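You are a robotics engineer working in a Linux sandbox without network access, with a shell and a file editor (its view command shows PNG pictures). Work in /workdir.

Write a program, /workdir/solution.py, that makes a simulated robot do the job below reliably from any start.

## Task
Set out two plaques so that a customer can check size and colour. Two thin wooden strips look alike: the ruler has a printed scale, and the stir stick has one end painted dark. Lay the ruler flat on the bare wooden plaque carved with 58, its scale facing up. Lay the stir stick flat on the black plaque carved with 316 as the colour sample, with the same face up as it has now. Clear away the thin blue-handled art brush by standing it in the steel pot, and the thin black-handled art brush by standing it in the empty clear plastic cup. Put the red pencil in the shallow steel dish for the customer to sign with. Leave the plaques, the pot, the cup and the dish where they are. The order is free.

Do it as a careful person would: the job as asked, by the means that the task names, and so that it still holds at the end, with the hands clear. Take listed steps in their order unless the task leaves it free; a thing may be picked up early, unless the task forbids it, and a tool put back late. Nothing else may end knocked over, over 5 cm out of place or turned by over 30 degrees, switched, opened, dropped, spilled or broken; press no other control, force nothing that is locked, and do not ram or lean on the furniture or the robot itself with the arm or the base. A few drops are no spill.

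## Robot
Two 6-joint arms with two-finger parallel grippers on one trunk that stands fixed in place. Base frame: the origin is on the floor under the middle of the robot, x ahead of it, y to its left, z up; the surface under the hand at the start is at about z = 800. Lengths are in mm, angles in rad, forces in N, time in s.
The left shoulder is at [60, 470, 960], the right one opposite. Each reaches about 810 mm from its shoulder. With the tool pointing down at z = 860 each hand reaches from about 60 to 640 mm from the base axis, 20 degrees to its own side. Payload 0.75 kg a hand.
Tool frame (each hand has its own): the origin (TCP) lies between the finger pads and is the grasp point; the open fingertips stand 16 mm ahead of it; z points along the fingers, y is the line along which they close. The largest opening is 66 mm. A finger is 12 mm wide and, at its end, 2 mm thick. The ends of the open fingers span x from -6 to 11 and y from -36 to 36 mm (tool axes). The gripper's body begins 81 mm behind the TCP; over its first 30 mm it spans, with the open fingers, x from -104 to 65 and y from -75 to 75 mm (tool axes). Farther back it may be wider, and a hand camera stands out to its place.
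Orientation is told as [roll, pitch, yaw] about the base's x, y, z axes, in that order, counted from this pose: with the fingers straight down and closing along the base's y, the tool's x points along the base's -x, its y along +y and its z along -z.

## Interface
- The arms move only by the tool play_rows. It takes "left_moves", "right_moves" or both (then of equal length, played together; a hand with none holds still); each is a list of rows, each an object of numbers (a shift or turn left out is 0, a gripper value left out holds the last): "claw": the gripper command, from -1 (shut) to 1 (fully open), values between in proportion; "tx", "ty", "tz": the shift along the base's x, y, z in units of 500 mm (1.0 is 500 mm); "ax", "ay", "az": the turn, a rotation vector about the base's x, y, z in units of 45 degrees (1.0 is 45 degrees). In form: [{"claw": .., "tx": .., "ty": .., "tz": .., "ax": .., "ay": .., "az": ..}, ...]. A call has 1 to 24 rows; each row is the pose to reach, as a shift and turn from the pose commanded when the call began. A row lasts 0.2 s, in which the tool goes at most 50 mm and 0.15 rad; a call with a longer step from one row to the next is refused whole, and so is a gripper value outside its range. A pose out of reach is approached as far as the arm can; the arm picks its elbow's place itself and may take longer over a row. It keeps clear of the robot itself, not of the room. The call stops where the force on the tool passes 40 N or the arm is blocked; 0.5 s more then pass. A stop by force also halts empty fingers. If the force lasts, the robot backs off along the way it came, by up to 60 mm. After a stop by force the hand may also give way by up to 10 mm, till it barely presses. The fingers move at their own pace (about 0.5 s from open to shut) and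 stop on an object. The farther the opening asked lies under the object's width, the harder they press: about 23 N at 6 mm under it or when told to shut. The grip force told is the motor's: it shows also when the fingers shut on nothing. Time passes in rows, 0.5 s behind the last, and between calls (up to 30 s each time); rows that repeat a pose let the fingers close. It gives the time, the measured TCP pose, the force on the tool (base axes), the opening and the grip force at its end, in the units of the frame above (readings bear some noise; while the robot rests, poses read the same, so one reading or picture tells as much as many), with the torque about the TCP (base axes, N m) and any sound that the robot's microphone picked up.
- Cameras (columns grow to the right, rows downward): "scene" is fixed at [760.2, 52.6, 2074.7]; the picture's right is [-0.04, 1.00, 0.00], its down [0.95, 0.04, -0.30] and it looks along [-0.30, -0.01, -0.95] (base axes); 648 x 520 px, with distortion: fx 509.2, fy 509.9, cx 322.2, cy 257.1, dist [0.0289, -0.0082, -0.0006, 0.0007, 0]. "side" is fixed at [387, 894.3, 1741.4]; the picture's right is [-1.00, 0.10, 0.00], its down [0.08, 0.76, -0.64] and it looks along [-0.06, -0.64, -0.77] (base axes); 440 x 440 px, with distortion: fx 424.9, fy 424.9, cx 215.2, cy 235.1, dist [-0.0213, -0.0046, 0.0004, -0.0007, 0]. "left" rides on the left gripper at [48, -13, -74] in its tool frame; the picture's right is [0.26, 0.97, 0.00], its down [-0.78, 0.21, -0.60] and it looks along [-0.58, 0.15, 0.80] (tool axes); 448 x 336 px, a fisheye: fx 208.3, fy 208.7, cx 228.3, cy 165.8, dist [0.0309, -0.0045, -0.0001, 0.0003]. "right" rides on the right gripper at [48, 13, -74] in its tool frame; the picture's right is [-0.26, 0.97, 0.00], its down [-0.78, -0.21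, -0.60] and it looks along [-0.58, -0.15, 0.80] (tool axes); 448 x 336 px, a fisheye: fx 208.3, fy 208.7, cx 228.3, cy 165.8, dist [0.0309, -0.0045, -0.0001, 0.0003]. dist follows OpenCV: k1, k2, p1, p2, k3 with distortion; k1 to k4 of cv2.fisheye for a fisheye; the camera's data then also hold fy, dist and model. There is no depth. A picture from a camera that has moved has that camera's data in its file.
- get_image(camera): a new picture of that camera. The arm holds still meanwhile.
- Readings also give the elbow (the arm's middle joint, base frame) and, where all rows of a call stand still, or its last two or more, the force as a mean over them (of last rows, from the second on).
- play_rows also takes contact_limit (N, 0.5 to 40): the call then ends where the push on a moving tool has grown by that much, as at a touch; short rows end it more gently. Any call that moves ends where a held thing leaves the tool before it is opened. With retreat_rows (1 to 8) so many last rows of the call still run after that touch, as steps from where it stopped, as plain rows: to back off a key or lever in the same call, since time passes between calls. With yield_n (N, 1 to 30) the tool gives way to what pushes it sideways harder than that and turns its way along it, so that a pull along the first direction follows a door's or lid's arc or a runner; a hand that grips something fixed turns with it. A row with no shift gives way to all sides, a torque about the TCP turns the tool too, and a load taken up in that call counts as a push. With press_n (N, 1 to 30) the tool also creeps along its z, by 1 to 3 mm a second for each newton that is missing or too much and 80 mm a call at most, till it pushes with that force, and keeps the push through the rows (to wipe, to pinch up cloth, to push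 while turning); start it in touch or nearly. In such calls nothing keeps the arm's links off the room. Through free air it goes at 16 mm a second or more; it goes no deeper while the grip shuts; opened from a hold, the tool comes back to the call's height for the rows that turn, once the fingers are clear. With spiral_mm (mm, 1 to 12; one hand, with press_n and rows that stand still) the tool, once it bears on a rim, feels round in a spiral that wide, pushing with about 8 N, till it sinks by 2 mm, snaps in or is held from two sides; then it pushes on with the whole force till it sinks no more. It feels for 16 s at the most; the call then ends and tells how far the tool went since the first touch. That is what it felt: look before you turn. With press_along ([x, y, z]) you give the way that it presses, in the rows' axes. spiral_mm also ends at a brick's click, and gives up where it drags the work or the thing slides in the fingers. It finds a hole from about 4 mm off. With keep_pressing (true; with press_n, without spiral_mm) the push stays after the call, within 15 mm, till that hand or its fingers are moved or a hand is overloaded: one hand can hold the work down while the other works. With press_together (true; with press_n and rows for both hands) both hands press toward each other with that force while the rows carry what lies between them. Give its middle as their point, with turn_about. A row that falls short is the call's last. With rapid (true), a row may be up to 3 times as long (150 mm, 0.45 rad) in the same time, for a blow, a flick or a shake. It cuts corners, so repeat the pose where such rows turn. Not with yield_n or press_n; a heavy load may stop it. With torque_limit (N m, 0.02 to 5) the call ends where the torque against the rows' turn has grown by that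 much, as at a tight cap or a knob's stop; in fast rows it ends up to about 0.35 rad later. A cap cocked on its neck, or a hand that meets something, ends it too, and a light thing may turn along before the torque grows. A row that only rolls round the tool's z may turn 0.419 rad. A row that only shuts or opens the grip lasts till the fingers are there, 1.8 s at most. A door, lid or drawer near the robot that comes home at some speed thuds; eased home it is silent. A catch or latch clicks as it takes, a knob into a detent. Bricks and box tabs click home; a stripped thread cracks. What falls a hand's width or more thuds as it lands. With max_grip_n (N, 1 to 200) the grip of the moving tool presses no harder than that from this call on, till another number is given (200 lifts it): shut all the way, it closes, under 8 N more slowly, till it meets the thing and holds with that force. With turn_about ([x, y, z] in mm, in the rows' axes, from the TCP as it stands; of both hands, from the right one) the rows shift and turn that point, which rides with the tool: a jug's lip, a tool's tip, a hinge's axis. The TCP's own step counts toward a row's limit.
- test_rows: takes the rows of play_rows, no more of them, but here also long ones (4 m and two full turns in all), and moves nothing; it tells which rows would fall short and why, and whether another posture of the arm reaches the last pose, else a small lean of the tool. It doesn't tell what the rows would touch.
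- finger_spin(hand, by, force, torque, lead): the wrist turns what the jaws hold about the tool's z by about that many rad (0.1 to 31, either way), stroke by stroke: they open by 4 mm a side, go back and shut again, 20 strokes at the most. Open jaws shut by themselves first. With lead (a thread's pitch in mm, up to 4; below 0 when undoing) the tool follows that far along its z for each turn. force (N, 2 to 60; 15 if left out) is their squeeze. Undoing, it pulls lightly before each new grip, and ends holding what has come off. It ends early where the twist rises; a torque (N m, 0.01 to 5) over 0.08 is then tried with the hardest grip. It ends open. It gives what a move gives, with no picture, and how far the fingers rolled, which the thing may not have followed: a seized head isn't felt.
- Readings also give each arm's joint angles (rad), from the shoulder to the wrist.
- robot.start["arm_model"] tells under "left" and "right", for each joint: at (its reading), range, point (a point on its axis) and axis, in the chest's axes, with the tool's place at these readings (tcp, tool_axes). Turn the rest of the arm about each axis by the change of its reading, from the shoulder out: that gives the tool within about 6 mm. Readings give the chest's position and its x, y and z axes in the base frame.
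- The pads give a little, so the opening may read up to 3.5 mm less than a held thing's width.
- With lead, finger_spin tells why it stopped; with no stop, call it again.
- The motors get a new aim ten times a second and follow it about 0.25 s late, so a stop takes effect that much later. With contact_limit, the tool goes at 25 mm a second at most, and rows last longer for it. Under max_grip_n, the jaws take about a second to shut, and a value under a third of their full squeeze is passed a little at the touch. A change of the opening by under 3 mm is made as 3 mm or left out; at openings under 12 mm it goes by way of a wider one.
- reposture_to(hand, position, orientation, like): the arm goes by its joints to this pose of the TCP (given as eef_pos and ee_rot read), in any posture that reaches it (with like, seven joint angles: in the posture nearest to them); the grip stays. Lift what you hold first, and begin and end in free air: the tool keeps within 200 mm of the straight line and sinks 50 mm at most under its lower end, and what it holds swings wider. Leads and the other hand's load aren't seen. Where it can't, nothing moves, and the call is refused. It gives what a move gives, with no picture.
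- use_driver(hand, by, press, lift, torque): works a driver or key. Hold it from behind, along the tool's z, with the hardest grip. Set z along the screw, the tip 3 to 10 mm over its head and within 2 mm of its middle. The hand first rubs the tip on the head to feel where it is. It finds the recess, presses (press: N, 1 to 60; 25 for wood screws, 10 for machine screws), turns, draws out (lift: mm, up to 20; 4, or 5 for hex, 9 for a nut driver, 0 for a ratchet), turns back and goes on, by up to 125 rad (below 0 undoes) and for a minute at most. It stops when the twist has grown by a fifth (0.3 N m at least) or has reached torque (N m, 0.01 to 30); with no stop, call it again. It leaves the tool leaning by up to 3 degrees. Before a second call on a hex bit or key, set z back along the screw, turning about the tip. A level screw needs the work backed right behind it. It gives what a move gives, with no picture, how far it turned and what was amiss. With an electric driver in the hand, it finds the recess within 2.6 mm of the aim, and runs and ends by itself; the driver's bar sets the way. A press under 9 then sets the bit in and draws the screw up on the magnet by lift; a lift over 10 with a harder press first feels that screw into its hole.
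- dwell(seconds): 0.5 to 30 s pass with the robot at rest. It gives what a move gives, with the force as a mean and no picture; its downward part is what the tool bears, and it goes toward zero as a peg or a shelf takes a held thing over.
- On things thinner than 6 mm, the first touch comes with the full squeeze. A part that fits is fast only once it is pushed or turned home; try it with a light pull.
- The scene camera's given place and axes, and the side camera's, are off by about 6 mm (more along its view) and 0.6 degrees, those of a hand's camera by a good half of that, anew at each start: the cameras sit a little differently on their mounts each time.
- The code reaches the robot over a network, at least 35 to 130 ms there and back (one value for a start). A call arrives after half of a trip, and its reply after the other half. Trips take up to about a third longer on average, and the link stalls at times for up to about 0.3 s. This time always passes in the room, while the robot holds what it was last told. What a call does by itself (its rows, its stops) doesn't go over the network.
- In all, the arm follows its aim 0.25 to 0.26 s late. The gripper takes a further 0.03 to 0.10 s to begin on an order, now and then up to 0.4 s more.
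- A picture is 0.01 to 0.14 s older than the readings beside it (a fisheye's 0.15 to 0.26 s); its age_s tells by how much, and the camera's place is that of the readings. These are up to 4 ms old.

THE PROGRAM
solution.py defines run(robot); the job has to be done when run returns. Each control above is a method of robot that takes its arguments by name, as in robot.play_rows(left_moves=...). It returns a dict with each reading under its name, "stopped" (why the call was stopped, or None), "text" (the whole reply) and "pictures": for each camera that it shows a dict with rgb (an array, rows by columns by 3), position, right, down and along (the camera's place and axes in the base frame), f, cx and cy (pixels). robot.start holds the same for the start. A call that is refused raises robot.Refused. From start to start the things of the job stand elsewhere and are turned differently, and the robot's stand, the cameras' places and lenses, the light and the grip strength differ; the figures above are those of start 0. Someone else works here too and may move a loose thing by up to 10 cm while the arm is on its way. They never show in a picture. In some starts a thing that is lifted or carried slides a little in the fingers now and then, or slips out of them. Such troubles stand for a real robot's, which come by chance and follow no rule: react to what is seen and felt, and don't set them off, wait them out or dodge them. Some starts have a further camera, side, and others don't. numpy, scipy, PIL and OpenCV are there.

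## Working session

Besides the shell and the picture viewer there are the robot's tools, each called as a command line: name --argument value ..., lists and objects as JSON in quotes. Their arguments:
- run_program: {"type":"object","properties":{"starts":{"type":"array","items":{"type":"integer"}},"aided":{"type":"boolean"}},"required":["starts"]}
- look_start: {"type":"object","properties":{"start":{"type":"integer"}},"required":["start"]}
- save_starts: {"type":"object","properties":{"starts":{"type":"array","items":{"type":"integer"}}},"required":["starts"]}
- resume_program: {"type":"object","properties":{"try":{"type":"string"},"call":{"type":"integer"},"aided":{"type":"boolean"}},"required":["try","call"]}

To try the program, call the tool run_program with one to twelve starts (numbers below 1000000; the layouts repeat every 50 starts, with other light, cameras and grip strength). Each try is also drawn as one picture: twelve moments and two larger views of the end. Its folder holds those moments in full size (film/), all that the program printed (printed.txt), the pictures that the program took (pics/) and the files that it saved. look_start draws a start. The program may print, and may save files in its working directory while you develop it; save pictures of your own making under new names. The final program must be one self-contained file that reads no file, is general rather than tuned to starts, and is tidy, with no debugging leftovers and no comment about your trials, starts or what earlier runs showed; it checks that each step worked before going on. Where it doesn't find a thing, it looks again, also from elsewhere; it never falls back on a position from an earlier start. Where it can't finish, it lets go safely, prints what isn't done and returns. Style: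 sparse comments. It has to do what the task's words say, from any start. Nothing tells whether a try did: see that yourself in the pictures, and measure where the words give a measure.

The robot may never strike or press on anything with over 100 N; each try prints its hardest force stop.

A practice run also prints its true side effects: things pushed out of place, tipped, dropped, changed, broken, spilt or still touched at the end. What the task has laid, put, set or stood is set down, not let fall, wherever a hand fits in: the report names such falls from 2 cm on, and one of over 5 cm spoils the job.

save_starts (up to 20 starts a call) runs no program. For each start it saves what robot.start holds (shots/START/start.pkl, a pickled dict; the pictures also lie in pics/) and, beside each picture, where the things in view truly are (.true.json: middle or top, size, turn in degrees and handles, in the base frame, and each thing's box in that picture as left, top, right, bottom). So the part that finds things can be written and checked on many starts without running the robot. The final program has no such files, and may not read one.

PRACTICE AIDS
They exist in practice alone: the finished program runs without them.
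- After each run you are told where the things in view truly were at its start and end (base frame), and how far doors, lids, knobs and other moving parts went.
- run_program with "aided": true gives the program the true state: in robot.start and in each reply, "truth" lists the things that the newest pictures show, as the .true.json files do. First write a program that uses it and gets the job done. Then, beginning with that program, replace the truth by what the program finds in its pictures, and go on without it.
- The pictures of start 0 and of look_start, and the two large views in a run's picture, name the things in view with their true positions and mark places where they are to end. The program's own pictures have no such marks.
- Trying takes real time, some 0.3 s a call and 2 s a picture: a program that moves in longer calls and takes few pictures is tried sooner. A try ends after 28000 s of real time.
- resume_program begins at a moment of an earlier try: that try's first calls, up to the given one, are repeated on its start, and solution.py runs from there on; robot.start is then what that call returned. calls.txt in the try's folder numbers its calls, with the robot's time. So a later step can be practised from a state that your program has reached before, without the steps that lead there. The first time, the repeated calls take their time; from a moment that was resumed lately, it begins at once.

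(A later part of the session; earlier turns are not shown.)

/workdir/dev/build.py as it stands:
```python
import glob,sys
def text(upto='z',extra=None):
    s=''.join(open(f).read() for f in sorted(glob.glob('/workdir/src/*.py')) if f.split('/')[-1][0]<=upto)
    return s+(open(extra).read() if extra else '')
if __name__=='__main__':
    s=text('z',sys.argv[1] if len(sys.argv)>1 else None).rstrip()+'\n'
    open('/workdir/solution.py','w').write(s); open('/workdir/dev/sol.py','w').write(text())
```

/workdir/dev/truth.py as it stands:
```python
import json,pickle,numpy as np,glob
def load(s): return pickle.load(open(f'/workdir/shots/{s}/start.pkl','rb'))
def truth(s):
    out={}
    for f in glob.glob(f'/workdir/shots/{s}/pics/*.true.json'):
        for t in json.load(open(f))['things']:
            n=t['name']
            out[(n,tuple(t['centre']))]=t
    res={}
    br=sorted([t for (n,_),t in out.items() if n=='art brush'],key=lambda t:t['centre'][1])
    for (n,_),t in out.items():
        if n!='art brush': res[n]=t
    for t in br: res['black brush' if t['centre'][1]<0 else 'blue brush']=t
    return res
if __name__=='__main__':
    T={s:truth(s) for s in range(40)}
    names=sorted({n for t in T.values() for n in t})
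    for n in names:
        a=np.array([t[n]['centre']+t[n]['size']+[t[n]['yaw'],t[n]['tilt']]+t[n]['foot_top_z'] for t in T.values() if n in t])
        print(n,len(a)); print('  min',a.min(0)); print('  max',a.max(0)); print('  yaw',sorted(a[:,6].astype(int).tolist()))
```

```bash
cd /workdir; cat src/e_plan.py; cat dev/mc.py
```

```text
# ---------------------------------------------------------------- choosing grasps, places and ways

HOVER, PLATFORM_FRONT = 100.0, 175.0
PARKED = {hand: Pose([105, -225 * side, 1100], rot_z(1.39 * side) @ DOWN) for hand, side in SIDE.items()}


class Setback(Exception):
    """A step did not work out, so the table has to be looked over again."""


@dataclasses.dataclass
class Plan:
    """grasp: the tool in the thing's frame; goal: the thing in the target's frame; entry: from there to the way in."""

    cost: float
    hand: str
    thing: Thing
    target: Thing
    grasp: Pose
    goal: Pose = None
    entry: np.ndarray = None
    means: str = "carry"


def jaw_gap(thing):
    return thing.width + (16 if isinstance(thing, Slab) else 19)


def is_deep(target):
    return isinstance(target, Vessel) and target.height > target.rim


def table_spot(pose):
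    spot = Thing("table")
    spot.pose = pose
    return spot


@contextlib.contextmanager
def supposing(thing, pose):
    start, thing.pose = thing.pose, pose
    try:
        yield
    finally:
        thing.pose = start


def cheapest(plans):
    return min(filter(None, plans), key=lambda plan: plan.cost, default=None)


def grasp_at(spot, pitch, turn, lean=0):
    """The tool in a thing's frame, fingertips on the ground. Where room is short, it leans and stands aside."""
    R = rot_x(-lean) @ rot_z(turn) @ rot_y(pitch) @ DOWN
    return Pose(vectors(spot, 40 * lean, 4.9 * np.abs(np.sin(pitch)) + 14 * np.abs(lean)) - R @ FINGERTIP, R)


def lowest_tip(tools, opening):
    """The height of the lowest corner of the fingertips."""
    return tools.place(FINGERTIP + combinations((-4.9, 4.9), (-opening / 2, opening / 2), [0]).T)[..., 2].min(-1)


def grasps(thing, target):
    """The ways to grasp a thing, and what each costs."""
    pitches, turns, leans = np.radians([-30, -20, -10, 0, 10, 20, 30]), (0, np.pi), (0, -0.1, 0.1)
    if isinstance(thing, Slab):
        spot, pitch, turn, lean = combinations(np.arange(-120, 121, 15), pitches * 0.75, turns, [0])
        cost = (spot / 25) ** 2 + (pitch / 0.1) ** 2
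    elif is_deep(target):
        spot, pitch, turn, lean = combinations((5, 15, 25, 35, 47), pitches, turns, leans)
        cost = ((spot - 15) / 8) ** 2 + (pitch / 0.3) ** 2 + 4 * (turn == 0)
    else:
        spot, pitch, turn, lean = combinations(np.arange(-50, 51, 12.5), pitches, turns, leans)
        cost = ((spot + 15 * np.cos(turn)) / 22) ** 2 + (pitch / 0.25) ** 2
    return grasp_at(spot, pitch, turn, lean), cost + 6 * (lean != 0)


def somersault(strip, grasp):
    """Tool poses in a strip's frame: three raise it by one end till it hangs, the rest lay it on its other face."""
    spot, half = grasp.place(FINGERTIP)[0], strip.length / 2
    radius, angles = abs(spot) + half, np.linspace(0.35, np.pi / 2, 10)
    x = np.r_[abs(spot) - 20, abs(spot) - 70, [40] * 7, half - radius * np.sin(angles)]
    z = np.r_[120, 220, [radius + 18] * 7, radius * np.cos(angles) + 3]
    swing = np.r_[0, 0, np.linspace(0, 0.9, 7), 0.9 - 0.7 * ramp(angles, 1, np.pi / 2)]
    R = rot_y(-np.sign(spot) * swing) @ grasp.R
    return Pose(vectors(np.sign(spot) * x, 0, z) - R @ FINGERTIP, R)


def goals(thing, target):
    """Poses in the target's frame at which to let the thing go, the ways in and what each costs."""
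    if isinstance(target, Slab):
        tilts = np.radians(np.arange(-21, 22, 7))
        along, across, tilt, turn = combinations((-20, 0, 20), np.arange(-30, 31, 10), tilts, (0, np.pi))
        height = target.height + 2.5 + (thing.width / 2 + 7) * np.abs(np.sin(tilt))
        poses = Pose(vectors(along, across, height), rot_x(tilt) @ rot_z(turn))
        return poses, vectors(0 * along, 0, 35), (along / 25) ** 2 + (across / 16) ** 2 + (tilt / 0.2) ** 2
    if not isinstance(target, Vessel):
        return Pose([[0, 0, 2]], np.eye(3)), vectors(0, 0, [35]), np.zeros(1)
    headings = np.linspace(0, 2 * np.pi, 24, endpoint=False)
    if is_deep(target):
        heading, turn = combinations(headings, [0])
        foot, depth = np.array([13 - target.foot, 0, 12]), target.height - 12
        slope = np.arctan2(depth, target.foot + target.rim - 30)
        entry = rot_z(heading) @ np.array([-0.7 * foot[0], 0, depth + 30])
    else:
        heading, turn = combinations(headings, (0, np.pi))
        foot = np.array([22 - target.foot, 0, 12])
        slope = np.arctan2(target.height - 3, target.foot + target.rim - 24)
        entry = vectors(0 * heading, 0, target.height + 15)
    leaning = Pose(rot_z(heading) @ foot, rot_z(heading) @ rot_y(-slope))
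    return leaning @ Pose(vectors(thing.length / 2, 0 * turn, -thing.height / 2), rot_z(turn)), entry, 0 * heading


def between(start, end, step):
    """Poses along the straight line, without the first."""
    twist = start.twist_to(end)
    count = int(norm(twist[:3]) / step) + 1
    return [start.twisted(twist * share) for share in np.arange(1, count + 1) / count]


def stack(poses):
    return Pose(np.stack([pose.p for pose in poses]), np.stack([pose.R for pose in poses]))


def sweep(hand, stops, shift, turn):
    """Joint angles from stop to stop, in steps that move the tool by no more than shift and turn."""
    steps = []
    for start, end in zip(stops, stops[1:]):
        tools = tool_at(hand, np.linspace(start, end, 13))
        turns = np.arccos(np.clip((dots(tools.R[1:], tools.R[:-1]).sum(-1) - 1) / 2, -1, 1))
        count = int(12 * max(norm(np.diff(tools.p, axis=0)).max() / shift, turns.max() / turn)) + 1
        steps += list(np.linspace(start, end, count + 1)[1:])
    return np.array(steps)


def raised(hand, tool, height):
    """The pose lifted to that height, drawn in and tilted as far as the arm's reach and joints ask."""
    wrist = tool.p + (height - tool.p[2]) * UP - HAND * tool.R[:, 2] - shoulder(hand)
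    excess = max(0, norm(wrist[:2]) - np.sqrt(max(580 ** 2 - wrist[2] ** 2, 0)))
    joints = joints_for(hand, Pose(np.r_[tool.p[:2] - excess * unit(wrist[:2]), height], tool.R))
    return tool_at(hand, np.minimum(joints, HIGHEST + 0.03))


def crowding(gap):
    return np.where(gap > 2.5, (np.maximum(16 - gap, 0) / 4) ** 2, np.inf)


class Planner:
    def __init__(self, world):
        self.world = world
        self.setbacks = collections.Counter()
        self.platform_front = PLATFORM_FRONT
        self.rng = np.random.default_rng(0)

    def effort(self, hand, tools):
        return strain(joints_for(hand, tools.shifted(-self.world.footing(hand))))

    def gaps(self, points, ignore=()):
        """How far each point is from the things, the robot's platform and the arms' feet."""
        x, y, z = np.moveaxis(points, -1, 0)
        radial = np.hypot(x - shoulder("left")[0], np.abs(y) - shoulder("left")[1])
        gaps = np.min([np.hypot(np.maximum(beside, 0), np.maximum(z - top, 0))
                       for beside, top in ((x - self.platform_front, 835), (radial - 112, 905), (radial - 65, 990))], 0)
        for thing in self.world.known():
            if thing not in ignore and not isinstance(thing, Border):
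                gaps = np.minimum(gaps, thing.distance(points))
        return gaps

    def clearance(self, hand, joints, opening, thing=None, grip=None, touching=None):
        """The narrowest gap in each posture. With touching, the fingertips and load may meet that and the table."""
        middles, radii = arm_balls(hand, joints, opening)
        big = radii > 10
        fine, fine_radii, bulk = middles[..., ~big, :], radii[~big], middles[..., big, :]
        if grip:
            load, load_radii = thing.balls()
            fine = np.concatenate([fine, (tool_at(hand, joints) @ grip).place(load)], -2)
            fine_radii = np.r_[fine_radii, load_radii]
        fine_gaps = self.gaps(fine, (thing, touching))
        if touching is None:
            fine_gaps = np.minimum(fine_gaps, fine[..., 2] - TABLE)
        idle, idle_radii = self.world.arm(other(hand))
        bulk_gaps = np.minimum.reduce([
            self.gaps(bulk, [thing]), bulk[..., 2] - TABLE,
            (norm(bulk[..., None, :] - idle[idle_radii > 22]) - idle_radii[idle_radii > 22]).min(-1) - 15])
        return np.minimum((fine_gaps - fine_radii).min(-1), (bulk_gaps - radii[big]).min(-1) - 3)

    def bed(self, thing):
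        """The plaque on which a thing lies flat, or else the thing itself."""
        plaques = [under for under in self.world.known() if getattr(under, "jagged", 0) and thing.pose.R[2, 2] > 0.995
                   and thing.pose.p[2] > TABLE + under.height - 3 and under.distance(thing.pose.p) < 10]
        return plaques[0] if plaques else thing

    def descent_cost(self, hand, thing, tools, opening):
        steps = tools[:, None].shifted(np.outer([0, 12, 30, 60, HOVER], UP))
        gap = self.clearance(hand, joints_for(hand, steps), opening, thing, touching=self.bed(thing)).min(-1)
        efforts = self.effort(hand, steps)
        possible = np.isfinite(efforts[:, 3]) & (lowest_tip(tools, opening) > TABLE - 2)
        return crowding(gap) + efforts[:, 0] + np.where(possible, 0, np.inf)

    def delivery_cost(self, hand, thing, target, tool, grip, entry):
        way_in = tool.shifted(np.outer(np.linspace(0, 1, 6), entry))
        way_out = tool.shifted(np.outer([0, -25, -50], tool.R[:, 2]))
        gap = min(self.clearance(hand, joints_for(hand, way_in), thing.width, thing, grip, target).min(),
                  self.clearance(hand, joints_for(hand, way_out), jaw_gap(thing) + 10, thing, touching=target).min())
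        return crowding(gap - 4) + 0.5 * self.effort(hand, way_in).max() + 0.1 * self.effort(hand, way_out).max()

    def deliveries(self, hand, thing, target, holds, costs):
        """The cheapest plan that takes one of these grasps on to the target."""
        poses, entries, goal_costs = goals(thing, target)
        tools = (target.pose @ poses)[None] @ holds[:, None]
        swing = np.abs(joints_for(hand, tools) - joints_for(hand, thing.pose @ holds)[:, None])[..., 3:].sum(-1)
        total = costs[:, None] + goal_costs + self.effort(hand, tools) + 0.25 * swing
        best = None
        for index in np.argsort(total, axis=None)[:500]:
            i, j = np.unravel_index(index, total.shape)
            if total[i, j] >= (best.cost if best else np.inf):
                break
            entry = target.pose.R @ entries[j]
            cost = total[i, j] + self.delivery_cost(hand, thing, target, tools[i, j], holds[i].inverse(), entry)
            if cost < (best.cost if best else np.inf):
                best = Plan(cost, hand, thing, target, holds[i], poses[j], entries[j])
        return best

    def direct(self, thing, target):
        holds, costs = grasps(thing, target)
        costs += self.rng.uniform(0, 3, len(costs)) * max(self.setbacks[thing] - 1, 0)
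        plans = []
        for hand in SIDE:
            usable = np.flatnonzero(np.isfinite(self.effort(hand, thing.pose @ holds)))
            if len(usable):
                total = costs[usable] + self.descent_cost(hand, thing, thing.pose @ holds[usable], jaw_gap(thing))
                plans.append(self.deliveries(hand, thing, target, holds[usable], total))
        return cheapest(plans)

    def onward(self, hand, target):
        """The plan for a thing that is already in the hand."""
        holds = stack([self.world.grip(hand).inverse()])
        return self.deliveries(hand, self.world.held[hand], target, holds, np.zeros(1))

    def free_spots(self, thing, top):
        """Empty places on the table for the thing, each as a target, with the room around it."""
        x, y, yaw = combinations(np.arange(260, 521, 30), np.arange(-560, 561, 30), np.radians(np.arange(0, 360, 30)))
        poses = Pose(vectors(x, y, TABLE), rot_z(yaw))
        points = poses.place(thing.balls()[0][::2])
        room = np.minimum(self.gaps(points, [thing]), top.room(thing)[top.cell(points)]).min(-1)
        return poses[room > 14], room[room > 14]

    def turn_over(self, thing, target):
        """The plan that turns a strip over, end for end, where it lies on the table."""
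        plans = []
        for hand, end, turn in itertools.product(SIDE, (-1, 1), (0, np.pi)):
            grasp = grasp_at(end * (thing.length / 2 - 13), 0.2 * end * np.cos(turn), turn)
            tools = thing.pose @ somersault(thing, grasp)
            gap = self.clearance(hand, joints_for(hand, tools), jaw_gap(thing), thing, touching=thing).min()
            swept = thing.pose.place(vectors(end * (thing.length / 2 + np.array([10, 50, 90])), 0, [20, 60, 100]))
            cost = (self.descent_cost(hand, thing, stack([thing.pose @ grasp]), jaw_gap(thing))[0]
                    + self.effort(hand, tools).max() + crowding(gap - 3)
                    + crowding(self.gaps(swept, [thing]).min() - 15))
            if np.isfinite(cost) and thing.pose.p[2] < TABLE + 1:
                plans.append(Plan(cost, hand, thing, target, grasp, means="turn"))
        return cheapest(plans)

    def next_step(self, thing, target):
        return self.turn_over(thing, target) if thing.overturned else self.direct(thing, target)

    def relay(self, thing, target, top):
        """The first leg of the cheapest way to the target by way of a free spot on the table."""
        poses, room = self.free_spots(thing, top)
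        holds, costs = grasps(thing, target)
        nearest = min(SIDE, key=lambda hand: norm(shoulder(hand) - target.pose.p))
        first = min(SIDE, key=lambda hand: norm(shoulder(hand) - thing.pose.p))
        easiest = np.argsort(costs)[:4]
        rough = (self.effort(nearest, poses[:, None] @ holds[easiest]) + costs[easiest]).min(-1)
        rough += (np.maximum(norm(poses.p - shoulder(first)) - 540, 0) / 25) ** 2 + (np.maximum(50 - room, 0) / 12) ** 2
        rough += thing.overturned * (np.maximum(norm(poses.p - shoulder(nearest)) - 420, 0) / 20) ** 2
        best = None
        for index in np.argsort(rough + norm(poses.p - thing.pose.p) / 300)[:25]:
            leg = self.direct(thing, table_spot(poses[index]))
            with supposing(thing, poses[index]):
                rest = leg and self.next_step(thing, target)
            if rest:
                leg.cost += rest.cost + (max(50 - room[index], 0) / 12) ** 2 + 10
                best = cheapest([best, leg])
                if best.cost < 20:
                    break
        return best

    def drag(self, thing, target):
        """The plan that pulls a strip clear with the shut fingertips, where there is no room to grip it."""
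        start, plans = Pose([*thing.pose.p[:2], TABLE], rot_z(thing.pose.yaw)), []
        turn, pitch = combinations((0, np.pi), (-0.2, 0, 0.2))
        R = start.R @ rot_z(turn) @ rot_y(pitch) @ DOWN
        tools = Pose(thing.pose.place(thing.height * UP) - R @ FINGERTIP, R)
        costs = {hand: self.descent_cost(hand, thing, tools, 0) + (pitch / 0.1) ** 2 for hand in SIDE}
        hand = min(SIDE, key=lambda hand: costs[hand].min())
        for x, y in combinations((-45, 0, 45), (-40, -22, 0, 22, 40)).T:
            end = start @ Pose([x, y, 0], np.eye(3))
            gaps = self.gaps(stack([start] + between(start, end, 10)).place(thing.balls()[0]), [thing]).min(-1)
            with supposing(thing, end):
                rest = min(gaps) > min(gaps[0] - 1, 4) and end.p[0] > 265 and self.direct(thing, target)
            if rest and np.isfinite(costs[hand].min()):
                press = thing.pose.inverse() @ tools[costs[hand].argmin()]
                cost = costs[hand].min() + rest.cost + np.hypot(x, y) / 15 + 25
                plans.append(Plan(cost, hand, thing, target, press, end, end.p - start.p, "drag"))
        return cheapest(plans)

    def plan(self, thing, target, top):
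        plan = self.next_step(thing, target)
        if not plan or plan.cost > 14:
            plan = cheapest([plan, self.relay(thing, target, top)])
        if not plan and isinstance(thing, Slab) and not self.direct(thing, target):
            plan = self.drag(thing, target)
        return plan

    def route(self, hand, end, opening):
        """Tool poses that lead to the end through free air, as low as is safe."""
        world = self.world
        start, thing = world.tool(hand), world.held[hand]
        best, lowest = None, np.inf
        for rise in (None, 0, 25, 55, 90, 130, 180, 240, 300):
            stops = [end]
            if rise is not None:
                up, over = (raised(hand, pose, max(start.p[2], end.p[2]) + rise) for pose in (start, end))
                stops = between(start, up, 40) + [over] + between(over, end, 40)
            joints = sweep(hand, joints_for(hand, stack([start] + stops)), 14, 0.08)
            gaps = self.clearance(hand, joints, opening, thing, thing and world.grip(hand))
            cost = ((np.maximum(28 - gaps, 0) / 10) ** 4).sum() / 4 + (rise or 0) / 25 + 0.3 * (rise is not None)
            if cost < lowest and gaps.min() > min(3, gaps[0] - 2, gaps[-1] - 2) and joints[:, 4].min() > 0.15:
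                best, lowest = stops, cost
        if best is None:
            raise Setback("no free way")
        return best


"""How often planning fails under camera errors; with 'moved', one thing is also shifted by up to 10 cm."""
import sys,importlib.util,time,numpy as np
from truth import truth,load
spec=importlib.util.spec_from_file_location('S',sys.argv[1]); S=importlib.util.module_from_spec(spec); sys.modules['S']=S; spec.loader.exec_module(S)
TN={'pot':'brush pot','cup':'mixing cup','dish':'steel parts dish'}
N,moved=int(sys.argv[2]),sys.argv[3]=='moved'
for s in map(int,sys.argv[4:]):
    T=truth(s); top=S.TopView(S.View(load(s)['pictures']['scene'])); b=top.border(0); edge=round(((b[0][0] if b else 240)-190)/50)*50+190
    fails=[]; leans=0; slack=0; t0=time.time()
    for k in range(N):
        rng=np.random.default_rng(s*1000+k); w=S.World({})
        F=S.Pose([*rng.normal(0,8,2),0],np.eye(3))@S.Pose([400,0,0],S.rot_z(rng.normal(0,.009)))@S.Pose([-400,0,0],np.eye(3))
        for h in S.SIDE:
            w.x[w.at[h,'arm']][6:8]=(F.place(S.shoulder(h))-S.shoulder(h))[:2]*.7+rng.normal(0,4,2); w.moved(h,S.PARKED[h]); w.openings[h]=66
        top.bare=(top.GRID[...,0]>edge+F.p[0])&(np.abs(top.GRID[...,1])<600)
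        for n,t in w.things.items():
            if TN.get(n,n) in T: tt=T[TN.get(n,n)]; w.put(t,[*F.place(tt['centre'])[:2],0 if n in TN else np.radians(tt['yaw'])])
        j=S.Job.__new__(S.Job); j.world,j.things,j.top,j.planner=w,w.things,top,S.Planner(w); j.targets={w.things[a]:w.things[b] for a,b in S.TARGETS.items()}
        if moved:
            t=list(j.targets)[rng.integers(5)]; p0=t.pose
            for _ in range(50):
                p=S.Pose(p0.p+S.rot_z(rng.uniform(0,6.3))[:,0]*rng.uniform(30,100),S.rot_z(p0.yaw+rng.normal(0,.2))); pts=p.place(t.balls()[0])
                if j.planner.gaps(pts,[t]).min()>12 and pts[:,0].min()>edge+F.p[0]+15: w.put(t,[*p.p[:2],p.yaw]); break
        for _ in range(14):
            p=j.next_plan()
            if not p: break
            leans+=abs(p.grasp.R[1,2])>.05
            if p.means=='drag': w.put(p.thing,[*p.goal.p[:2],p.goal.yaw])
            elif p.target.name=='table': w.put(p.thing,[*p.target.pose.p[:2],p.target.pose.yaw])
            else: p.thing.pose=p.target.pose@p.goal; p.thing.settled=True
        slack+=getattr(j.planner,'platform_front',175)<175
        fails+=[f'{k}:{t.name}@{t.pose.p[0]:.0f},{t.pose.p[1]:.0f}' for t in j.targets if not t.settled]
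    print(s,'fails',fails,'leans',leans,'slack',slack,f'{(time.time()-t0)/N:.1f}s',flush=True)
```

```bash
cd /workdir; cat src/g_job.py src/f_arm.py; cat dev/trace.py
```

```text
# ---------------------------------------------------------------- the job

TARGETS = {"ruler": "bare plaque", "stir stick": "black plaque", "pencil": "dish",
           "blue brush": "pot", "black brush": "cup"}
LOOKOUTS = [(hand, Pose([x, -y * SIDE[hand], 1090], DOWN)) for x, y in ((280, 400), (330, 150)) for hand in SIDE]
MOST_SETBACKS, MOST_ROUNDS = 9, 50


class Job:
    def __init__(self, robot):
        self.robot = robot
        views = {hand: View(robot.start["pictures"][hand]) for hand in SIDE}
        self.world = World({hand: read_pose(robot.start, hand).inverse() @ view.pose for hand, view in views.items()})
        self.things = self.world.things
        self.targets = {self.things[name]: self.things[target] for name, target in TARGETS.items()}
        self.arms = {hand: Arm(robot, self.world, hand) for hand in SIDE}
        self.planner = Planner(self.world)
        self.top = None
        self.records, self.taken_at = {}, {}
        self.practised, self.in_place, self.handled, self.sought = set(), set(), set(), set()
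        for hand, view in views.items():
            self.world.align(hand, view)

    # ------------------------------------------------------------ looking

    def picture(self, camera):
        view = View(self.robot.get_image(camera=camera)["pictures"][camera])
        if camera in SIDE:
            self.world.moved(camera, view.pose @ self.world.mounts[camera].inverse())
        return view

    def look(self, camera):
        return self.world.look(camera, self.picture(camera))

    def find(self, things, camera, view, top, shown, least=0.35):
        """Searches a picture for the things and checks their outlines; those that aren't there lose their pose."""
        found = top.long_things([thing for thing in things if not isinstance(thing, Vessel)], shown)
        found.update({thing.name: top.vessel(thing, shown) for thing in things if isinstance(thing, Vessel)})
        for thing in things:
            score, *place = found[thing.name]
            thing.pose, thing.settled = None, False
            if score > least:
                self.world.put(thing, place, self.world.seat(thing, place) if thing in self.handled else FLAT)
        seen = self.world.look(camera, view) if things else None
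        for thing in things:
            needed = 0.75 if camera in SIDE else 0.45 if found[thing.name][0] < 0.7 else 0.2
            if seen[thing.name].refutes(needed, 8):
                thing.pose = None

    def remember(self, thing, view):
        """Keeps the last picture from before a thing was handled, and the cells where it has lain since."""
        if thing not in self.handled or thing not in self.records:
            self.records[thing] = view, False
        earlier, footprint = self.records[thing]
        self.records[thing] = earlier, footprint | (thing.distance(self.top.points(TABLE + 3)) < 10)

    def trace(self, thing, view):
        """Tells from what has changed since a thing's record whether it is in its place now, or where else."""
        target, now, laid, share = self.targets[thing], self.top.view, thing.settled, 0
        earlier, footprint = self.records[thing]
        if target.pose:
            poses = target.pose @ target.resting_poses(thing)
            inner, outer = (now.changes(earlier, poses.place(thing.balls()[0][4:] * [1, width, 1])).mean(-1)
                            for width in (0.6, 1.4))
            share, resting = inner.max(), poses[(inner + outer).argmax()]
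        if share < 0.6 or not laid or thing not in self.in_place:
            shown = np.maximum(now.changes(earlier, self.top.points(TABLE + 3)), footprint)
            for done in self.targets:
                if done.settled and done is not thing:
                    shown *= done.distance(self.top.points(done.pose.p[2])) > 12
            self.find([thing], "scene", view, self.top, shown, 0.8 if laid and share >= 0.6 else 0.35)
        if share < 0.6 or thing.pose and not thing.settled and not target.holds(thing):
            self.in_place.discard(thing)
            return
        self.in_place.add(thing)
        if laid or isinstance(thing, Rod) or self.planner.setbacks[thing] > 3:
            thing.pose, thing.settled = resting, True
        else:
            # A strip that fell onto its plaque is taken up again. The search tells best how it lies lengthwise.
            if thing.pose:
                found = resting.inverse() @ thing.pose
                resting = resting @ Pose([found.p[0], 0, 0], rot_z(np.pi * (found.R[0, 0] < 0)))
            self.world.put(thing, [*resting.p[:2], resting.yaw], Pose(resting.p * UP, np.eye(3)))

    def survey(self):
        """Brings what is known of every thing up to date, with the arms out of the scene camera's way."""
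        self.park()
        world, view = self.world, self.picture("scene")
        seen = world.look("scene", view)
        self.top = TopView(world.true_view("scene", view))
        astray = [thing for thing in [*self.targets.values(), *self.targets]
                  if not is_there(seen, thing, 0.7 if thing in self.targets else 0.45)]
        for axis, name in enumerate(("near edge", "side edge")):
            border = None if self.things[name].pose else self.top.border(axis)
            if border:
                world.put(self.things[name], border[0])
                self.things[name].length = border[1]
        self.find([thing for thing in astray if thing not in self.records], "scene", view, self.top, self.top.seen)
        # Rods first, as a strip may have come to rest on one.
        for thing in sorted(astray, key=lambda thing: isinstance(thing, Slab)):
            if thing in self.records:
                self.trace(thing, view)
        for thing in self.targets:
            if thing.pose and not thing.settled and thing.seat.p[2] < TABLE + 1:
                self.remember(thing, view)
        if set(self.lost()) - self.sought:
            self.look_around()
        self.sought = set(self.lost())

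    def lost(self):
        return [thing for thing in [*self.targets.values(), *self.targets] if not thing.pose]

    def find_from(self, hand, view, things):
        """Searches the table below a hand's camera, leaving out what other things cover."""
        top = TopView(self.world.true_view(hand, view))
        points, eye = top.points(TABLE).reshape(-1, 3), top.view.pose.p
        rays = unit(points - eye)
        shown = self.world.sight(hand, top.view)(points) & (rays[:, 2] < -0.55)
        for known in self.world.known():
            if known not in things:
                shown[shown] = np.isinf(known.crossing(eye, rays[shown]))
        self.find(things, hand, view, top, ndimage.binary_erosion(shown.reshape(top.seen.shape), iterations=2), 0.5)

    def look_around(self):
        for hand, lookout in LOOKOUTS:
            if self.lost():
                self.travel(self.arms[hand], lookout, 66)
                view = self.picture(hand)
                self.world.look(hand, view)
                self.find_from(hand, view, self.lost())
                self.park()

    def confirm(self, hand, thing):
        view = self.picture(hand)
        state = self.world.state()
        if not is_there(self.world.look_at(hand, view, thing), thing, 0.6):
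            self.world.restore(state)
            if self.planner.setbacks[thing] and self.arms[hand].tool.p[2] > TABLE + HOVER / 2:
                self.find_from(hand, view, [thing])
            raise Setback(f"the {thing.name} is not where it was")
        return self.world.true_view(hand, view)

    def check_face(self, hand, thing, view):
        if thing.printed and thing.shows_print(view, self.world.sight(hand, view)) == thing.overturned:
            thing.overturned = not thing.overturned
            raise Setback(f"the {thing.name} lies with its scale {'down' if thing.overturned else 'up'}")

    def check_delivery(self, hand, target):
        thing, seen = self.world.held[hand], self.look(hand)
        if target in self.targets.values():
            slid = isinstance(thing, Rod) and seen[thing.name, "ends"].refutes(0.25, 3)
            if slid or seen[thing.name].refutes(0.5, 6) or self.world.swing(hand) > 0.2:
                raise Setback(f"the {thing.name} has shifted in the fingers")
            if seen[target.name].refutes(0.35, 15) or self.look("scene")[target.name].refutes(0.35, 6):
                raise Setback(f"the {target.name} is not where it was")

    # ------------------------------------------------------------ moving

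    def travel(self, arm, pose, opening=None):
        stops = self.planner.route(arm.hand, pose, max(arm.opening, opening or 0))
        arm.follow(stops, 28 if self.world.held[arm.hand] else 42, opening)

    def park(self):
        for hand, arm in self.arms.items():
            if not arm.is_at(PARKED[hand], 30) and not self.world.held[hand]:
                self.travel(arm, PARKED[hand], 66)

    def approach(self, plan, opening):
        """Comes down on a thing step by step, looking at it on the way, until the fingertips touch."""
        arm, thing = self.arms[plan.hand], plan.thing

        def above(height):
            return (thing.pose @ plan.grasp).shifted(height * UP)

        if plan.hand not in self.practised:
            self.travel(arm, raised(plan.hand, above(0), TABLE + 220), jaw_gap(thing))
            self.confirm(plan.hand, thing)
            self.practised.add(plan.hand)
        self.travel(arm, raised(plan.hand, above(0), above(HOVER).p[2]), opening)
        self.confirm(plan.hand, thing)
        arm.settle(above(35), 4)
        for _ in range(3):
            arm.settle(above(11), 1.3)
            view = self.confirm(plan.hand, thing)
            if arm.is_at(above(11), 2.2):
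                break
        self.check_face(plan.hand, thing, view)
        self.handled.add(thing)
        self.in_place.discard(thing)
        arm.touch(above(0))

    def drag(self, plan):
        arm = self.arms[plan.hand]
        self.approach(plan, 0)
        arm.follow(between(arm.tool, arm.tool.shifted(plan.entry), 10), step=4, push=LIGHT_PUSH)
        arm.slide(arm.tool.shifted(45 * UP), 10)

    def pick(self, plan):
        arm, thing = self.arms[plan.hand], plan.thing
        self.approach(plan, jaw_gap(thing))
        arm.grip()
        if not 0.45 * thing.width < arm.opening < thing.width + 4:
            raise Setback(f"the fingers did not get hold of the {thing.name}")
        self.world.loosen(self.planner.bed(thing).name, [6, 6, 0.02])
        self.world.take(plan.hand, thing)
        self.taken_at[plan.hand] = arm.tool
        arm.slide(arm.tool.shifted(35 * UP), 10)
        self.look(plan.hand)

    def turn_over(self, plan):
        arm, thing = self.arms[plan.hand], plan.thing
        way = list(thing.pose @ somersault(thing, plan.grasp))
        self.pick(plan)
        with arm.loose_grip():
            arm.follow(way[:3])
        arm.follow(way[3:])
        thing.overturned = False
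        self.let_go(arm)

    def deliver(self, plan):
        hand, thing, target = plan.hand, plan.thing, plan.target
        arm, world = self.arms[hand], self.world

        def on_way(share):
            return target.pose @ plan.goal.shifted(share * plan.entry) @ world.grip(hand).inverse()

        self.travel(arm, on_way(1))
        self.check_delivery(hand, target)
        if isinstance(target, Vessel):
            arm.settle(on_way(1), 3)
            arm.settle(on_way(0.4), 3)
            self.check_delivery(hand, target)
            arm.settle(on_way(0.12), 2, tries=3)
            arm.settle(on_way(0), 2.5, tries=2)
        else:
            jutting = max(0, TABLE + target.height + 1 - lowest_tip(on_way(0), thing.width))
            arm.settle(on_way(0.4).shifted(jutting * UP), 3)
            arm.settle(on_way(0).shifted(jutting * UP), 1.5, tries=3)
        thing.settled = target in self.targets.values()
        self.let_go(arm)

    def let_go(self, arm):
        thing, self.world.held[arm.hand] = self.world.held[arm.hand], None
        if not thing.settled:
            place = [*thing.pose.p[:2], thing.pose.yaw]
            self.world.put(thing, place, self.world.seat(thing, place))
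        arm.set_opening(thing.width + (11 if isinstance(thing, Slab) else 20))
        arm.slide(arm.tool.shifted(-50 * arm.tool.R[:, 2]), 12)

    def put_back(self):
        """Lays what a hand still holds down where it was taken from, by a high way, as it may dangle."""
        for hand, arm in self.arms.items():
            if self.world.held[hand]:
                place = self.taken_at[hand]
                for pose in (arm.tool, place):
                    self.travel(arm, raised(hand, pose, TABLE + 290))
                self.travel(arm, place.shifted(35 * UP))
                arm.settle(place.shifted(14 * UP), 3)
                arm.settle(place.shifted(2.5 * UP), 1.5, tries=3)
                self.let_go(arm)

    def back_off(self):
        """After a setback: frees the fingers of whatever they have caught, and lifts the hands."""
        for hand, arm in self.arms.items():
            if arm.tool.p[2] < TABLE + 250:
                if not self.world.held[hand] and arm.opening > 2:
                    arm.set_opening(arm.opening + 10 * arm.squeezing)
                arm.slide(raised(hand, arm.tool, arm.tool.p[2] + 60), 10)

    # ------------------------------------------------------------ deciding

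    def next_plan(self):
        planner = self.planner
        waiting = [thing for thing, target in self.targets.items()
                   if thing.pose and target.pose and not thing.settled and planner.setbacks[thing] < MOST_SETBACKS]
        plans = []
        for thing in sorted(waiting, key=lambda thing: planner.setbacks[thing] // 3):
            plans.append(planner.plan(thing, self.targets[thing], self.top))
            if plans[-1] and plans[-1].cost < 22:
                break
        if waiting and not any(plans) and planner.platform_front == PLATFORM_FRONT:
            # The cameras' errors can make a thing seem nearer to the platform than it is.
            planner.platform_front -= 10
            return self.next_plan()
        return cheapest(plans)

    def carry(self, plan):
        self.pick(plan)
        onward = self.planner.onward(plan.hand, plan.target)
        if not onward:
            raise Setback(f"the {plan.thing.name} cannot be taken on as it lies in the fingers")
        self.deliver(onward)

    def work(self):
        for _ in range(MOST_ROUNDS):
            plan = None
            try:
                self.put_back()
                self.survey()
                plan = self.next_plan()
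                if not plan:
                    break
                {"carry": self.carry, "drag": self.drag, "turn": self.turn_over}[plan.means](plan)
            except (Setback, np.linalg.LinAlgError) as setback:
                print(f"Trying again: {setback}.")
                self.planner.setbacks[plan and plan.thing] += 1
                with contextlib.suppress(Setback):
                    self.back_off()

    def wind_up(self):
        for step in (self.put_back, self.back_off, self.park):
            with contextlib.suppress(Setback):
                step()


def is_there(seen, thing, share):
    outline, ends = seen[thing.name], seen[thing.name, "ends"]
    return outline.confirms(share - 0.15 * ends.confirms(0.8, 3), 8) and not ends.refutes(0.25, 3)


def run(robot):
    job = Job(robot)
    job.work()
    job.wind_up()
    for thing, target in job.targets.items():
        if thing not in job.in_place or thing.overturned:
            print(f"Not done: the {thing.name} is not in its place at the {target.name}.")
# ---------------------------------------------------------------- moving an arm

LIGHT_PUSH, BARE_TOUCH = 4, 1
ROW_UNITS = np.repeat([500, np.pi / 4], 3)


def read_pose(reply, hand):
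    return Pose(reply[f"{hand}_eef_pos"], Rotation.from_euler("xyz", reply[f"{hand}_ee_rot"]).as_matrix() @ DOWN)


class Arm:
    """Takes the tool to true poses, making up for the joints' offsets, sag and friction."""

    def __init__(self, robot, world, hand):
        self.robot, self.world, self.hand = robot, world, hand
        self.way = np.zeros(6)
        self.read(robot.start)

    def read(self, reply):
        self.squeezing = reply[f"{self.hand}_grip_force"] > 5
        self.world.openings[self.hand] = reply[f"{self.hand}_opening"]
        self.world.moved(self.hand, read_pose(reply, self.hand))

    @property
    def tool(self):
        return self.world.tool(self.hand)

    @property
    def opening(self):
        return self.world.openings[self.hand]

    def command_for(self, joints):
        """Each joint trails its command the way it last went, and the shoulder gives under the arm's weight."""
        load = norm((skeleton(self.hand, joints)[1] - shoulder(self.hand))[:2]) / 400
        friction = np.array([0.16, 0.35 + 0.65 * load, 0.36, 0.13, 0.16, 0.16])
        return joints + np.radians(self.way * friction - [0, 1.4 * load, 0, 0, 0, 0])

    def play(self, commands, opening=None, push=0, **options):
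        """Plays joint angles as rows; the first stands for the pose commanded so far."""
        if push:
            options.update(press_n=push, press_along=[0, 0, -1])
        tools = tool_at(self.hand, np.array(commands))
        for first in range(0, len(commands) - 1, 24):
            twists = [tools[first].twist_to(tool) / ROW_UNITS for tool in tools[first + 1:first + 25]]
            rows = [dict(zip(("tx", "ty", "tz", "ax", "ay", "az"), twist.tolist())) for twist in twists]
            if opening is not None:
                rows[0]["claw"] = float(np.clip(opening / 33 - 1, -1, 1))
            try:
                reply = self.robot.play_rows(**{f"{self.hand}_moves": rows}, **options)
            except self.robot.Refused as refusal:
                raise Setback(f"the {self.hand} arm refused a move: {refusal}") from refusal
            self.read(reply)
            stopped = reply["stopped"] or ("a pose was out of reach" if "out of reach" in reply["text"] else "")
            thing = self.world.held[self.hand]
            if thing and (self.opening < 0.45 * thing.width or "left the tool" in stopped):
                self.world.held[self.hand] = None
                raise Setback(f"the {thing.name} slipped out of the fingers")
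            if stopped:
                raise Setback(f"the {self.hand} arm did not finish a move ({stopped})")

    def follow(self, poses, step=20, opening=None, push=0):
        joints = self.world.joints(self.hand)
        stops = [self.command_for(joints)]
        for pose in poses:
            aim = np.clip(self.world.reading_for(self.hand, pose), *JOINT_ENDS)
            self.way = np.where(np.abs(aim - joints) > 0.003, np.sign(aim - joints), self.way)
            stops.append(self.command_for(aim))
            joints = aim
        self.play([stops[0], *sweep(self.hand, stops, step, step / 330), stops[-1]], opening, push)

    def stay(self, rows, opening=None, push=0, **options):
        self.play([self.world.joints(self.hand)] * (rows + 1), opening, push, **options)

    def slide(self, pose, step=20):
        self.follow(between(self.tool, pose, 30), step)

    def is_at(self, pose, tolerance):
        twist = self.tool.twist_to(pose)
        return (norm(twist[:2]) < tolerance and abs(twist[2]) < 1.5 * tolerance and norm(twist[3:]) < tolerance / 110)

    def settle(self, pose, tolerance, tries=5):
        for _ in range(tries):
            if not self.is_at(pose, tolerance):
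                self.slide(pose)

    def touch(self, pose):
        """Goes down to the pose and feels on until the fingertips bear lightly."""
        self.follow([pose.shifted(1.5 * UP)], step=6)
        for _ in range(4):
            before = self.tool.p[2]
            self.stay(4, push=LIGHT_PUSH)
            if before - self.tool.p[2] < 1:
                break

    def set_opening(self, opening, push=0):
        self.stay(3, opening, push)

    def grip(self):
        """Shuts the jaws; the fingertips may catch on the table on the way, which halts them."""
        for _ in range(3):
            with contextlib.suppress(Setback):
                return self.set_opening(0, BARE_TOUCH)
        raise Setback(f"the {self.hand} fingers do not shut")

    @contextlib.contextmanager
    def loose_grip(self):
        """Holds so lightly that the load pivots between the fingertips under its own weight."""
        try:
            self.stay(3, 0, max_grip_n=1.5)
            yield
        finally:
            self.stay(5, 0, max_grip_n=200)




# ======== development tracing
import pickle, time, traceback
np.set_printoptions(linewidth=250, suppress=True, precision=1)
_LOG, _CALLS, _STATE = [], [], {}
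_TN = {'pot': 'brush pot', 'cup': 'mixing cup', 'dish': 'steel parts dish', 'blue brush': 'art brush', 'black brush': 'art brush'}
def _log(*a): _LOG.append(f"[{len(_CALLS)}] " + ' '.join(map(str, a)))
class _Proxy:
    def __init__(s, r): s._r = r; s.start = r.start; s.Refused = r.Refused
    def __getattr__(s, n):
        def f(**k):
            r = getattr(s._r, n)(**k); _CALLS.append((n, k, r)); _STATE['r'] = r
            if n == 'play_rows':
                _STATE['move'] = r
                for l in r['text'].split('\n'):
                    if 'reach' in l or not l.startswith(('clock', 'left', 'right', 'chest', 'truth', 'taken', 'stops so far')) and l.strip(): _log('TEXT', l[:300])
                if 'press_n' in k:
                    h = 'left' if 'left_moves' in k else 'right'; _log(' press', r[h + '_eef_pos'], r[h + '_force'], r[h + '_opening'], r['clock'])
            return r
        return f
def _truth(t):
    T = [x for x in _STATE.get('r', {}).get('truth', []) if x['name'] == _TN.get(t.name, t.name)]
    return min(T, key=lambda x: norm(np.array(x['centre']) - t.pose.p), default=None)
def _wrap(cls, name, after=None, before=None):
    old = getattr(cls, name)
    def new(s, *a, **k):
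        if before: before(s, *a, **k)
        r = old(s, *a, **k)
        if after: after(s, r, *a, **k)
        return r
    setattr(cls, name, new)
def _b_look(w, cam, v, *a, **k): _STATE['tool'] = {h: w.tool(h) for h in SIDE}
def _a_look(w, r, cam, v, *a, **k):
    o = ''
    for h in SIDE:
        if h == cam:
            d = _STATE['tool'][h].twist_to(w.tool(h)); o += f" d{h[0]} {d[:3]}{np.degrees(d[3:])}"
        t = w.held[h]
        if t and h == cam:
            g = w.x[w.at[h, 'grip']]; o += f" grip {g[:3]}{np.degrees(g[3:])}"; x = _truth(t)
            if x: o += f" est-true {t.pose.place([0, 0, t.height / 2]) - x['centre']} tilt {np.degrees(np.arcsin(t.pose.R[2, 0])):.0f}/{x['tilt']} yaw {np.degrees(np.arctan2(t.pose.R[1, 0], t.pose.R[0, 0])):.0f}/{x['yaw']}"
    _log('look', cam, ' '.join(f"{(n if isinstance(n, str) else 'e').replace(' ', '')[:7]}:{x.found:.0f}/{x.expected:.0f}" for n, x in sorted(r.items(), key=lambda i: i[0] if isinstance(i[0], str) else i[0][0] + 'e') if x.expected), o)
    if 'search' in _STATE and r:
        s, (off, firm) = _STATE['search']; im = cv2.resize(v.rgb.astype(np.uint8), None, fx=2, fy=2, interpolation=cv2.INTER_CUBIC)
        for u, a in zip(s.pixels, firm * (np.abs(off) < 1.6 * s.noise)): cv2.circle(im, tuple(((u + .5) * 2 - .5).round().astype(int).tolist()), 1, (0, 255, 0) if a > .3 else (255, 0, 0), -1)
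        _STATE.setdefault('ims', {})[len(_CALLS)] = cv2.imencode('.jpg', im[..., ::-1])[1]
_wrap(World, 'look', _a_look, _b_look)
_wrap(World, 'align', lambda w, r, h, v: _log('ALIGN', h, h in w.aligned, w.x[w.at[h, 'mount']][:3]))
_wrap(EdgeSearch, 'nearest_edges', lambda s, r, *a: _STATE.update(search=(s, r)))
def _a_follow(a, r, poses, *x, **k):
    d = poses[-1].twist_to(a.tool); m = _STATE['move']
    _log(' move', a.hand[0], 'P' if k.get('push') else '', poses[-1].p.round(), 'err', d[:3], np.degrees(d[3:]), 'F', m[a.hand + '_force'], 'o', a.opening, 't', m['clock'])
_wrap(Arm, 'follow', _a_follow)
_wrap(Arm, 'touch', lambda a, r, p: _log(' touched', p.twist_to(a.tool)[:3]))
_wrap(Arm, 'set_opening', lambda a, r, o, *x, **k: _log(' jaws', o, '->', a.opening, _STATE['move'][a.hand + '_grip_force'], a.tool.p, _STATE['move']['text'][-90:].replace('\n', ' ') if 'ound' in _STATE['move']['text'] else ''))
def _show(p):
    g = p.grasp
    return f"{p.thing.name}>{p.target.name} {p.hand} cost {p.cost:.0f} spot {g.place(FINGERTIP)[0]:.0f} pitch {np.degrees(np.arcsin(g.R[0, 2])):.0f} flip {int(g.R[0, 0] > 0)} goal {p.goal and p.goal.p} {p.means}"
_wrap(Job, 'pick', before=lambda j, p, *a: _log('PICK', _show(p)))
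_wrap(Job, 'deliver', before=lambda j, p: _log('DELIVER', _show(p)))
_wrap(Job, 'drag', before=lambda j, p: _log('DRAG', _show(p), p.entry))
_wrap(Slab, 'shows_print', lambda t, r, *a: _log('PRINT', r))
_wrap(TopView, 'long_things', lambda t, r, *a: r and _log('FOUND', {k: np.round(v, 2).tolist() for k, v in r.items()}))
_wrap(TopView, 'vessel', lambda t, r, v, *a: _log('FOUND', v.name, np.round(r, 2).tolist()))
_wrap(View, 'changes', lambda v, r, e, p: p.shape[1] < 100 and _STATE.setdefault('shares', []).append(f"{r.mean(-1).max():.2f}"))
_wrap(World, 'seat', lambda w, r, t, p: _log('SEAT', t.name, r.p[2].round(1), np.degrees(turn_of(r.R))))
def _a_survey(j, r, *a, **k):
    o = []
    for t in j.things.values():
        x = t.pose and _truth(t)
        if x: o.append(f"{t.name[:7]}{'*' * t.settled} {(t.pose.p[:2] - x['centre'][:2]).round()}")
        elif not t.pose: o.append(t.name + ' LOST')
    _log('SURVEY', ' '.join(o), 'shares', *_STATE.pop('shares', []))
_wrap(Job, 'survey', _a_survey)
_init = Setback.__init__
def _sb(s, *a): _init(s, *a); _log('SETBACK', *a)
Setback.__init__ = _sb
_run = run
def run(robot):
    t0 = time.process_time()
    try:
        _run(_Proxy(robot))
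    except Exception:
        _log(traceback.format_exc()); print(traceback.format_exc())
    finally:
        _log('cpu', time.process_time() - t0)
        open('log.txt', 'w').write('\n'.join(_LOG) + '\n')
        pickle.dump((robot.start, _CALLS, _STATE.get('ims')), open('calls.pkl', 'wb'))
```

```bash
cd /workdir/dev; export OMP_NUM_THREADS=1; python build.py; cp sol.py /tmp/sol_mc.py; ls ../shots | tr '\n' ' '; (timeout 560 python mc.py /tmp/sol_mc.py 5 still $(seq 0 24) > /tmp/mc_a.txt 2>&1 &) ; timeout 560 python mc.py /tmp/sol_mc.py 5 still $(seq 25 49) > /tmp/mc_b.txt 2>&1; sleep 15; cat /tmp/mc_a.txt /tmp/mc_b.txt
```

```text
0 1 10 11 12 13 14 15 16 17 18 19 2 20 21 22 23 24 25 26 27 28 29 3 30 31 32 33 34 35 36 37 38 39 4 40 41 42 43 44 45 46 47 48 49 5 6 7 8 9 0 fails [] leans 0 slack 0 0.7s
1 fails [] leans 0 slack 0 0.8s
2 fails [] leans 0 slack 0 2.2s
3 fails [] leans 0 slack 0 19.8s
4 fails [] leans 0 slack 0 2.3s
5 fails [] leans 0 slack 0 3.4s
6 fails [] leans 0 slack 0 14.9s
7 fails [] leans 0 slack 0 3.1s
8 fails [] leans 0 slack 0 3.2s
25 fails [] leans 4 slack 0 2.1s
26 fails [] leans 0 slack 0 3.4s
27 fails [] leans 0 slack 0 0.7s
28 fails [] leans 0 slack 0 0.8s
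29 fails [] leans 0 slack 0 0.6s
30 fails [] leans 0 slack 0 3.2s
31 fails [] leans 0 slack 0 1.6s
32 fails [] leans 0 slack 0 3.3s
33 fails [] leans 0 slack 0 1.1s
34 fails [] leans 0 slack 0 1.2s
35 fails [] leans 0 slack 0 2.1s
36 fails [] leans 0 slack 0 2.2s
37 fails [] leans 0 slack 0 1.4s
38 fails [] leans 0 slack 0 2.2s
39 fails [] leans 0 slack 0 3.6s
40 fails [] leans 0 slack 0 1.0s
41 fails [] leans 0 slack 0 1.1s
42 fails [] leans 1 slack 0 0.8s
43 fails [] leans 7 slack 0 5.6s
44 fails [] leans 0 slack 0 1.7s
45 fails [] leans 0 slack 0 0.7s
46 fails [] leans 0 slack 0 0.7s
47 fails [] leans 0 slack 0 0.8s
48 fails [] leans 0 slack 0 0.8s
49 fails [] leans 0 slack 0 5.0s
```

```bash
cd /workdir/dev; export OMP_NUM_THREADS=1; sleep 100; cat /tmp/mc_a.txt; ps aux | grep mc.py | head; ls ../runs | tail -5
```

```text
0 fails [] leans 0 slack 0 0.7s
1 fails [] leans 0 slack 0 0.8s
2 fails [] leans 0 slack 0 2.2s
3 fails [] leans 0 slack 0 19.8s
4 fails [] leans 0 slack 0 2.3s
5 fails [] leans 0 slack 0 3.4s
6 fails [] leans 0 slack 0 14.9s
7 fails [] leans 0 slack 0 3.1s
8 fails [] leans 0 slack 0 3.2s
9 fails [] leans 0 slack 0 0.7s
10 fails [] leans 0 slack 0 0.8s
11 fails [] leans 0 slack 0 0.7s
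12 fails [] leans 0 slack 0 0.8s
13 fails [] leans 0 slack 0 1.4s
14 fails [] leans 0 slack 0 0.6s
15 fails [] leans 0 slack 0 3.1s
16 fails [] leans 3 slack 0 3.5s
17 fails [] leans 0 slack 0 0.7s
18 fails [] leans 0 slack 0 5.6s
19 fails [] leans 1 slack 0 1.9s
20 fails [] leans 5 slack 0 1.0s
21 fails [] leans 0 slack 0 0.6s
agent    14318  0.0  0.0   7696  3176 ?        S    20:52   0:00 timeout 560 python mc.py /tmp/sol_mc.py 5 still 0 1 2 3 4 5 6 7 8 9 10 11 12 13 14 15 16 17 18 19 20 21 22 23 24
agent    14347  0.0  0.0   4320  2636 ?        S    20:58   0:00 grep mc.py
040_start1039
040_start1042
040_start1045
041_start1016
replay
```

```bash
cd /workdir/dev; sed -i 's/ flip {int(g.R\[0, 0\] > 0)} goal/ lean {g.R[1, 2]:.2f} flip {int(g.R[0, 0] > 0)} goal/' trace.py; python build.py trace.py; sleep 20; cat /tmp/mc_a.txt | tail -4; ls ../runs/041_start1016
```

```text
21 fails [] leans 0 slack 0 0.6s
22 fails [] leans 5 slack 0 1.4s
23 fails [] leans 0 slack 0 1.5s
24 fails [] leans 0 slack 0 0.9s
calls.pkl
calls.txt
film
film.png
log.txt
pics
printed.txt
solution.py
```

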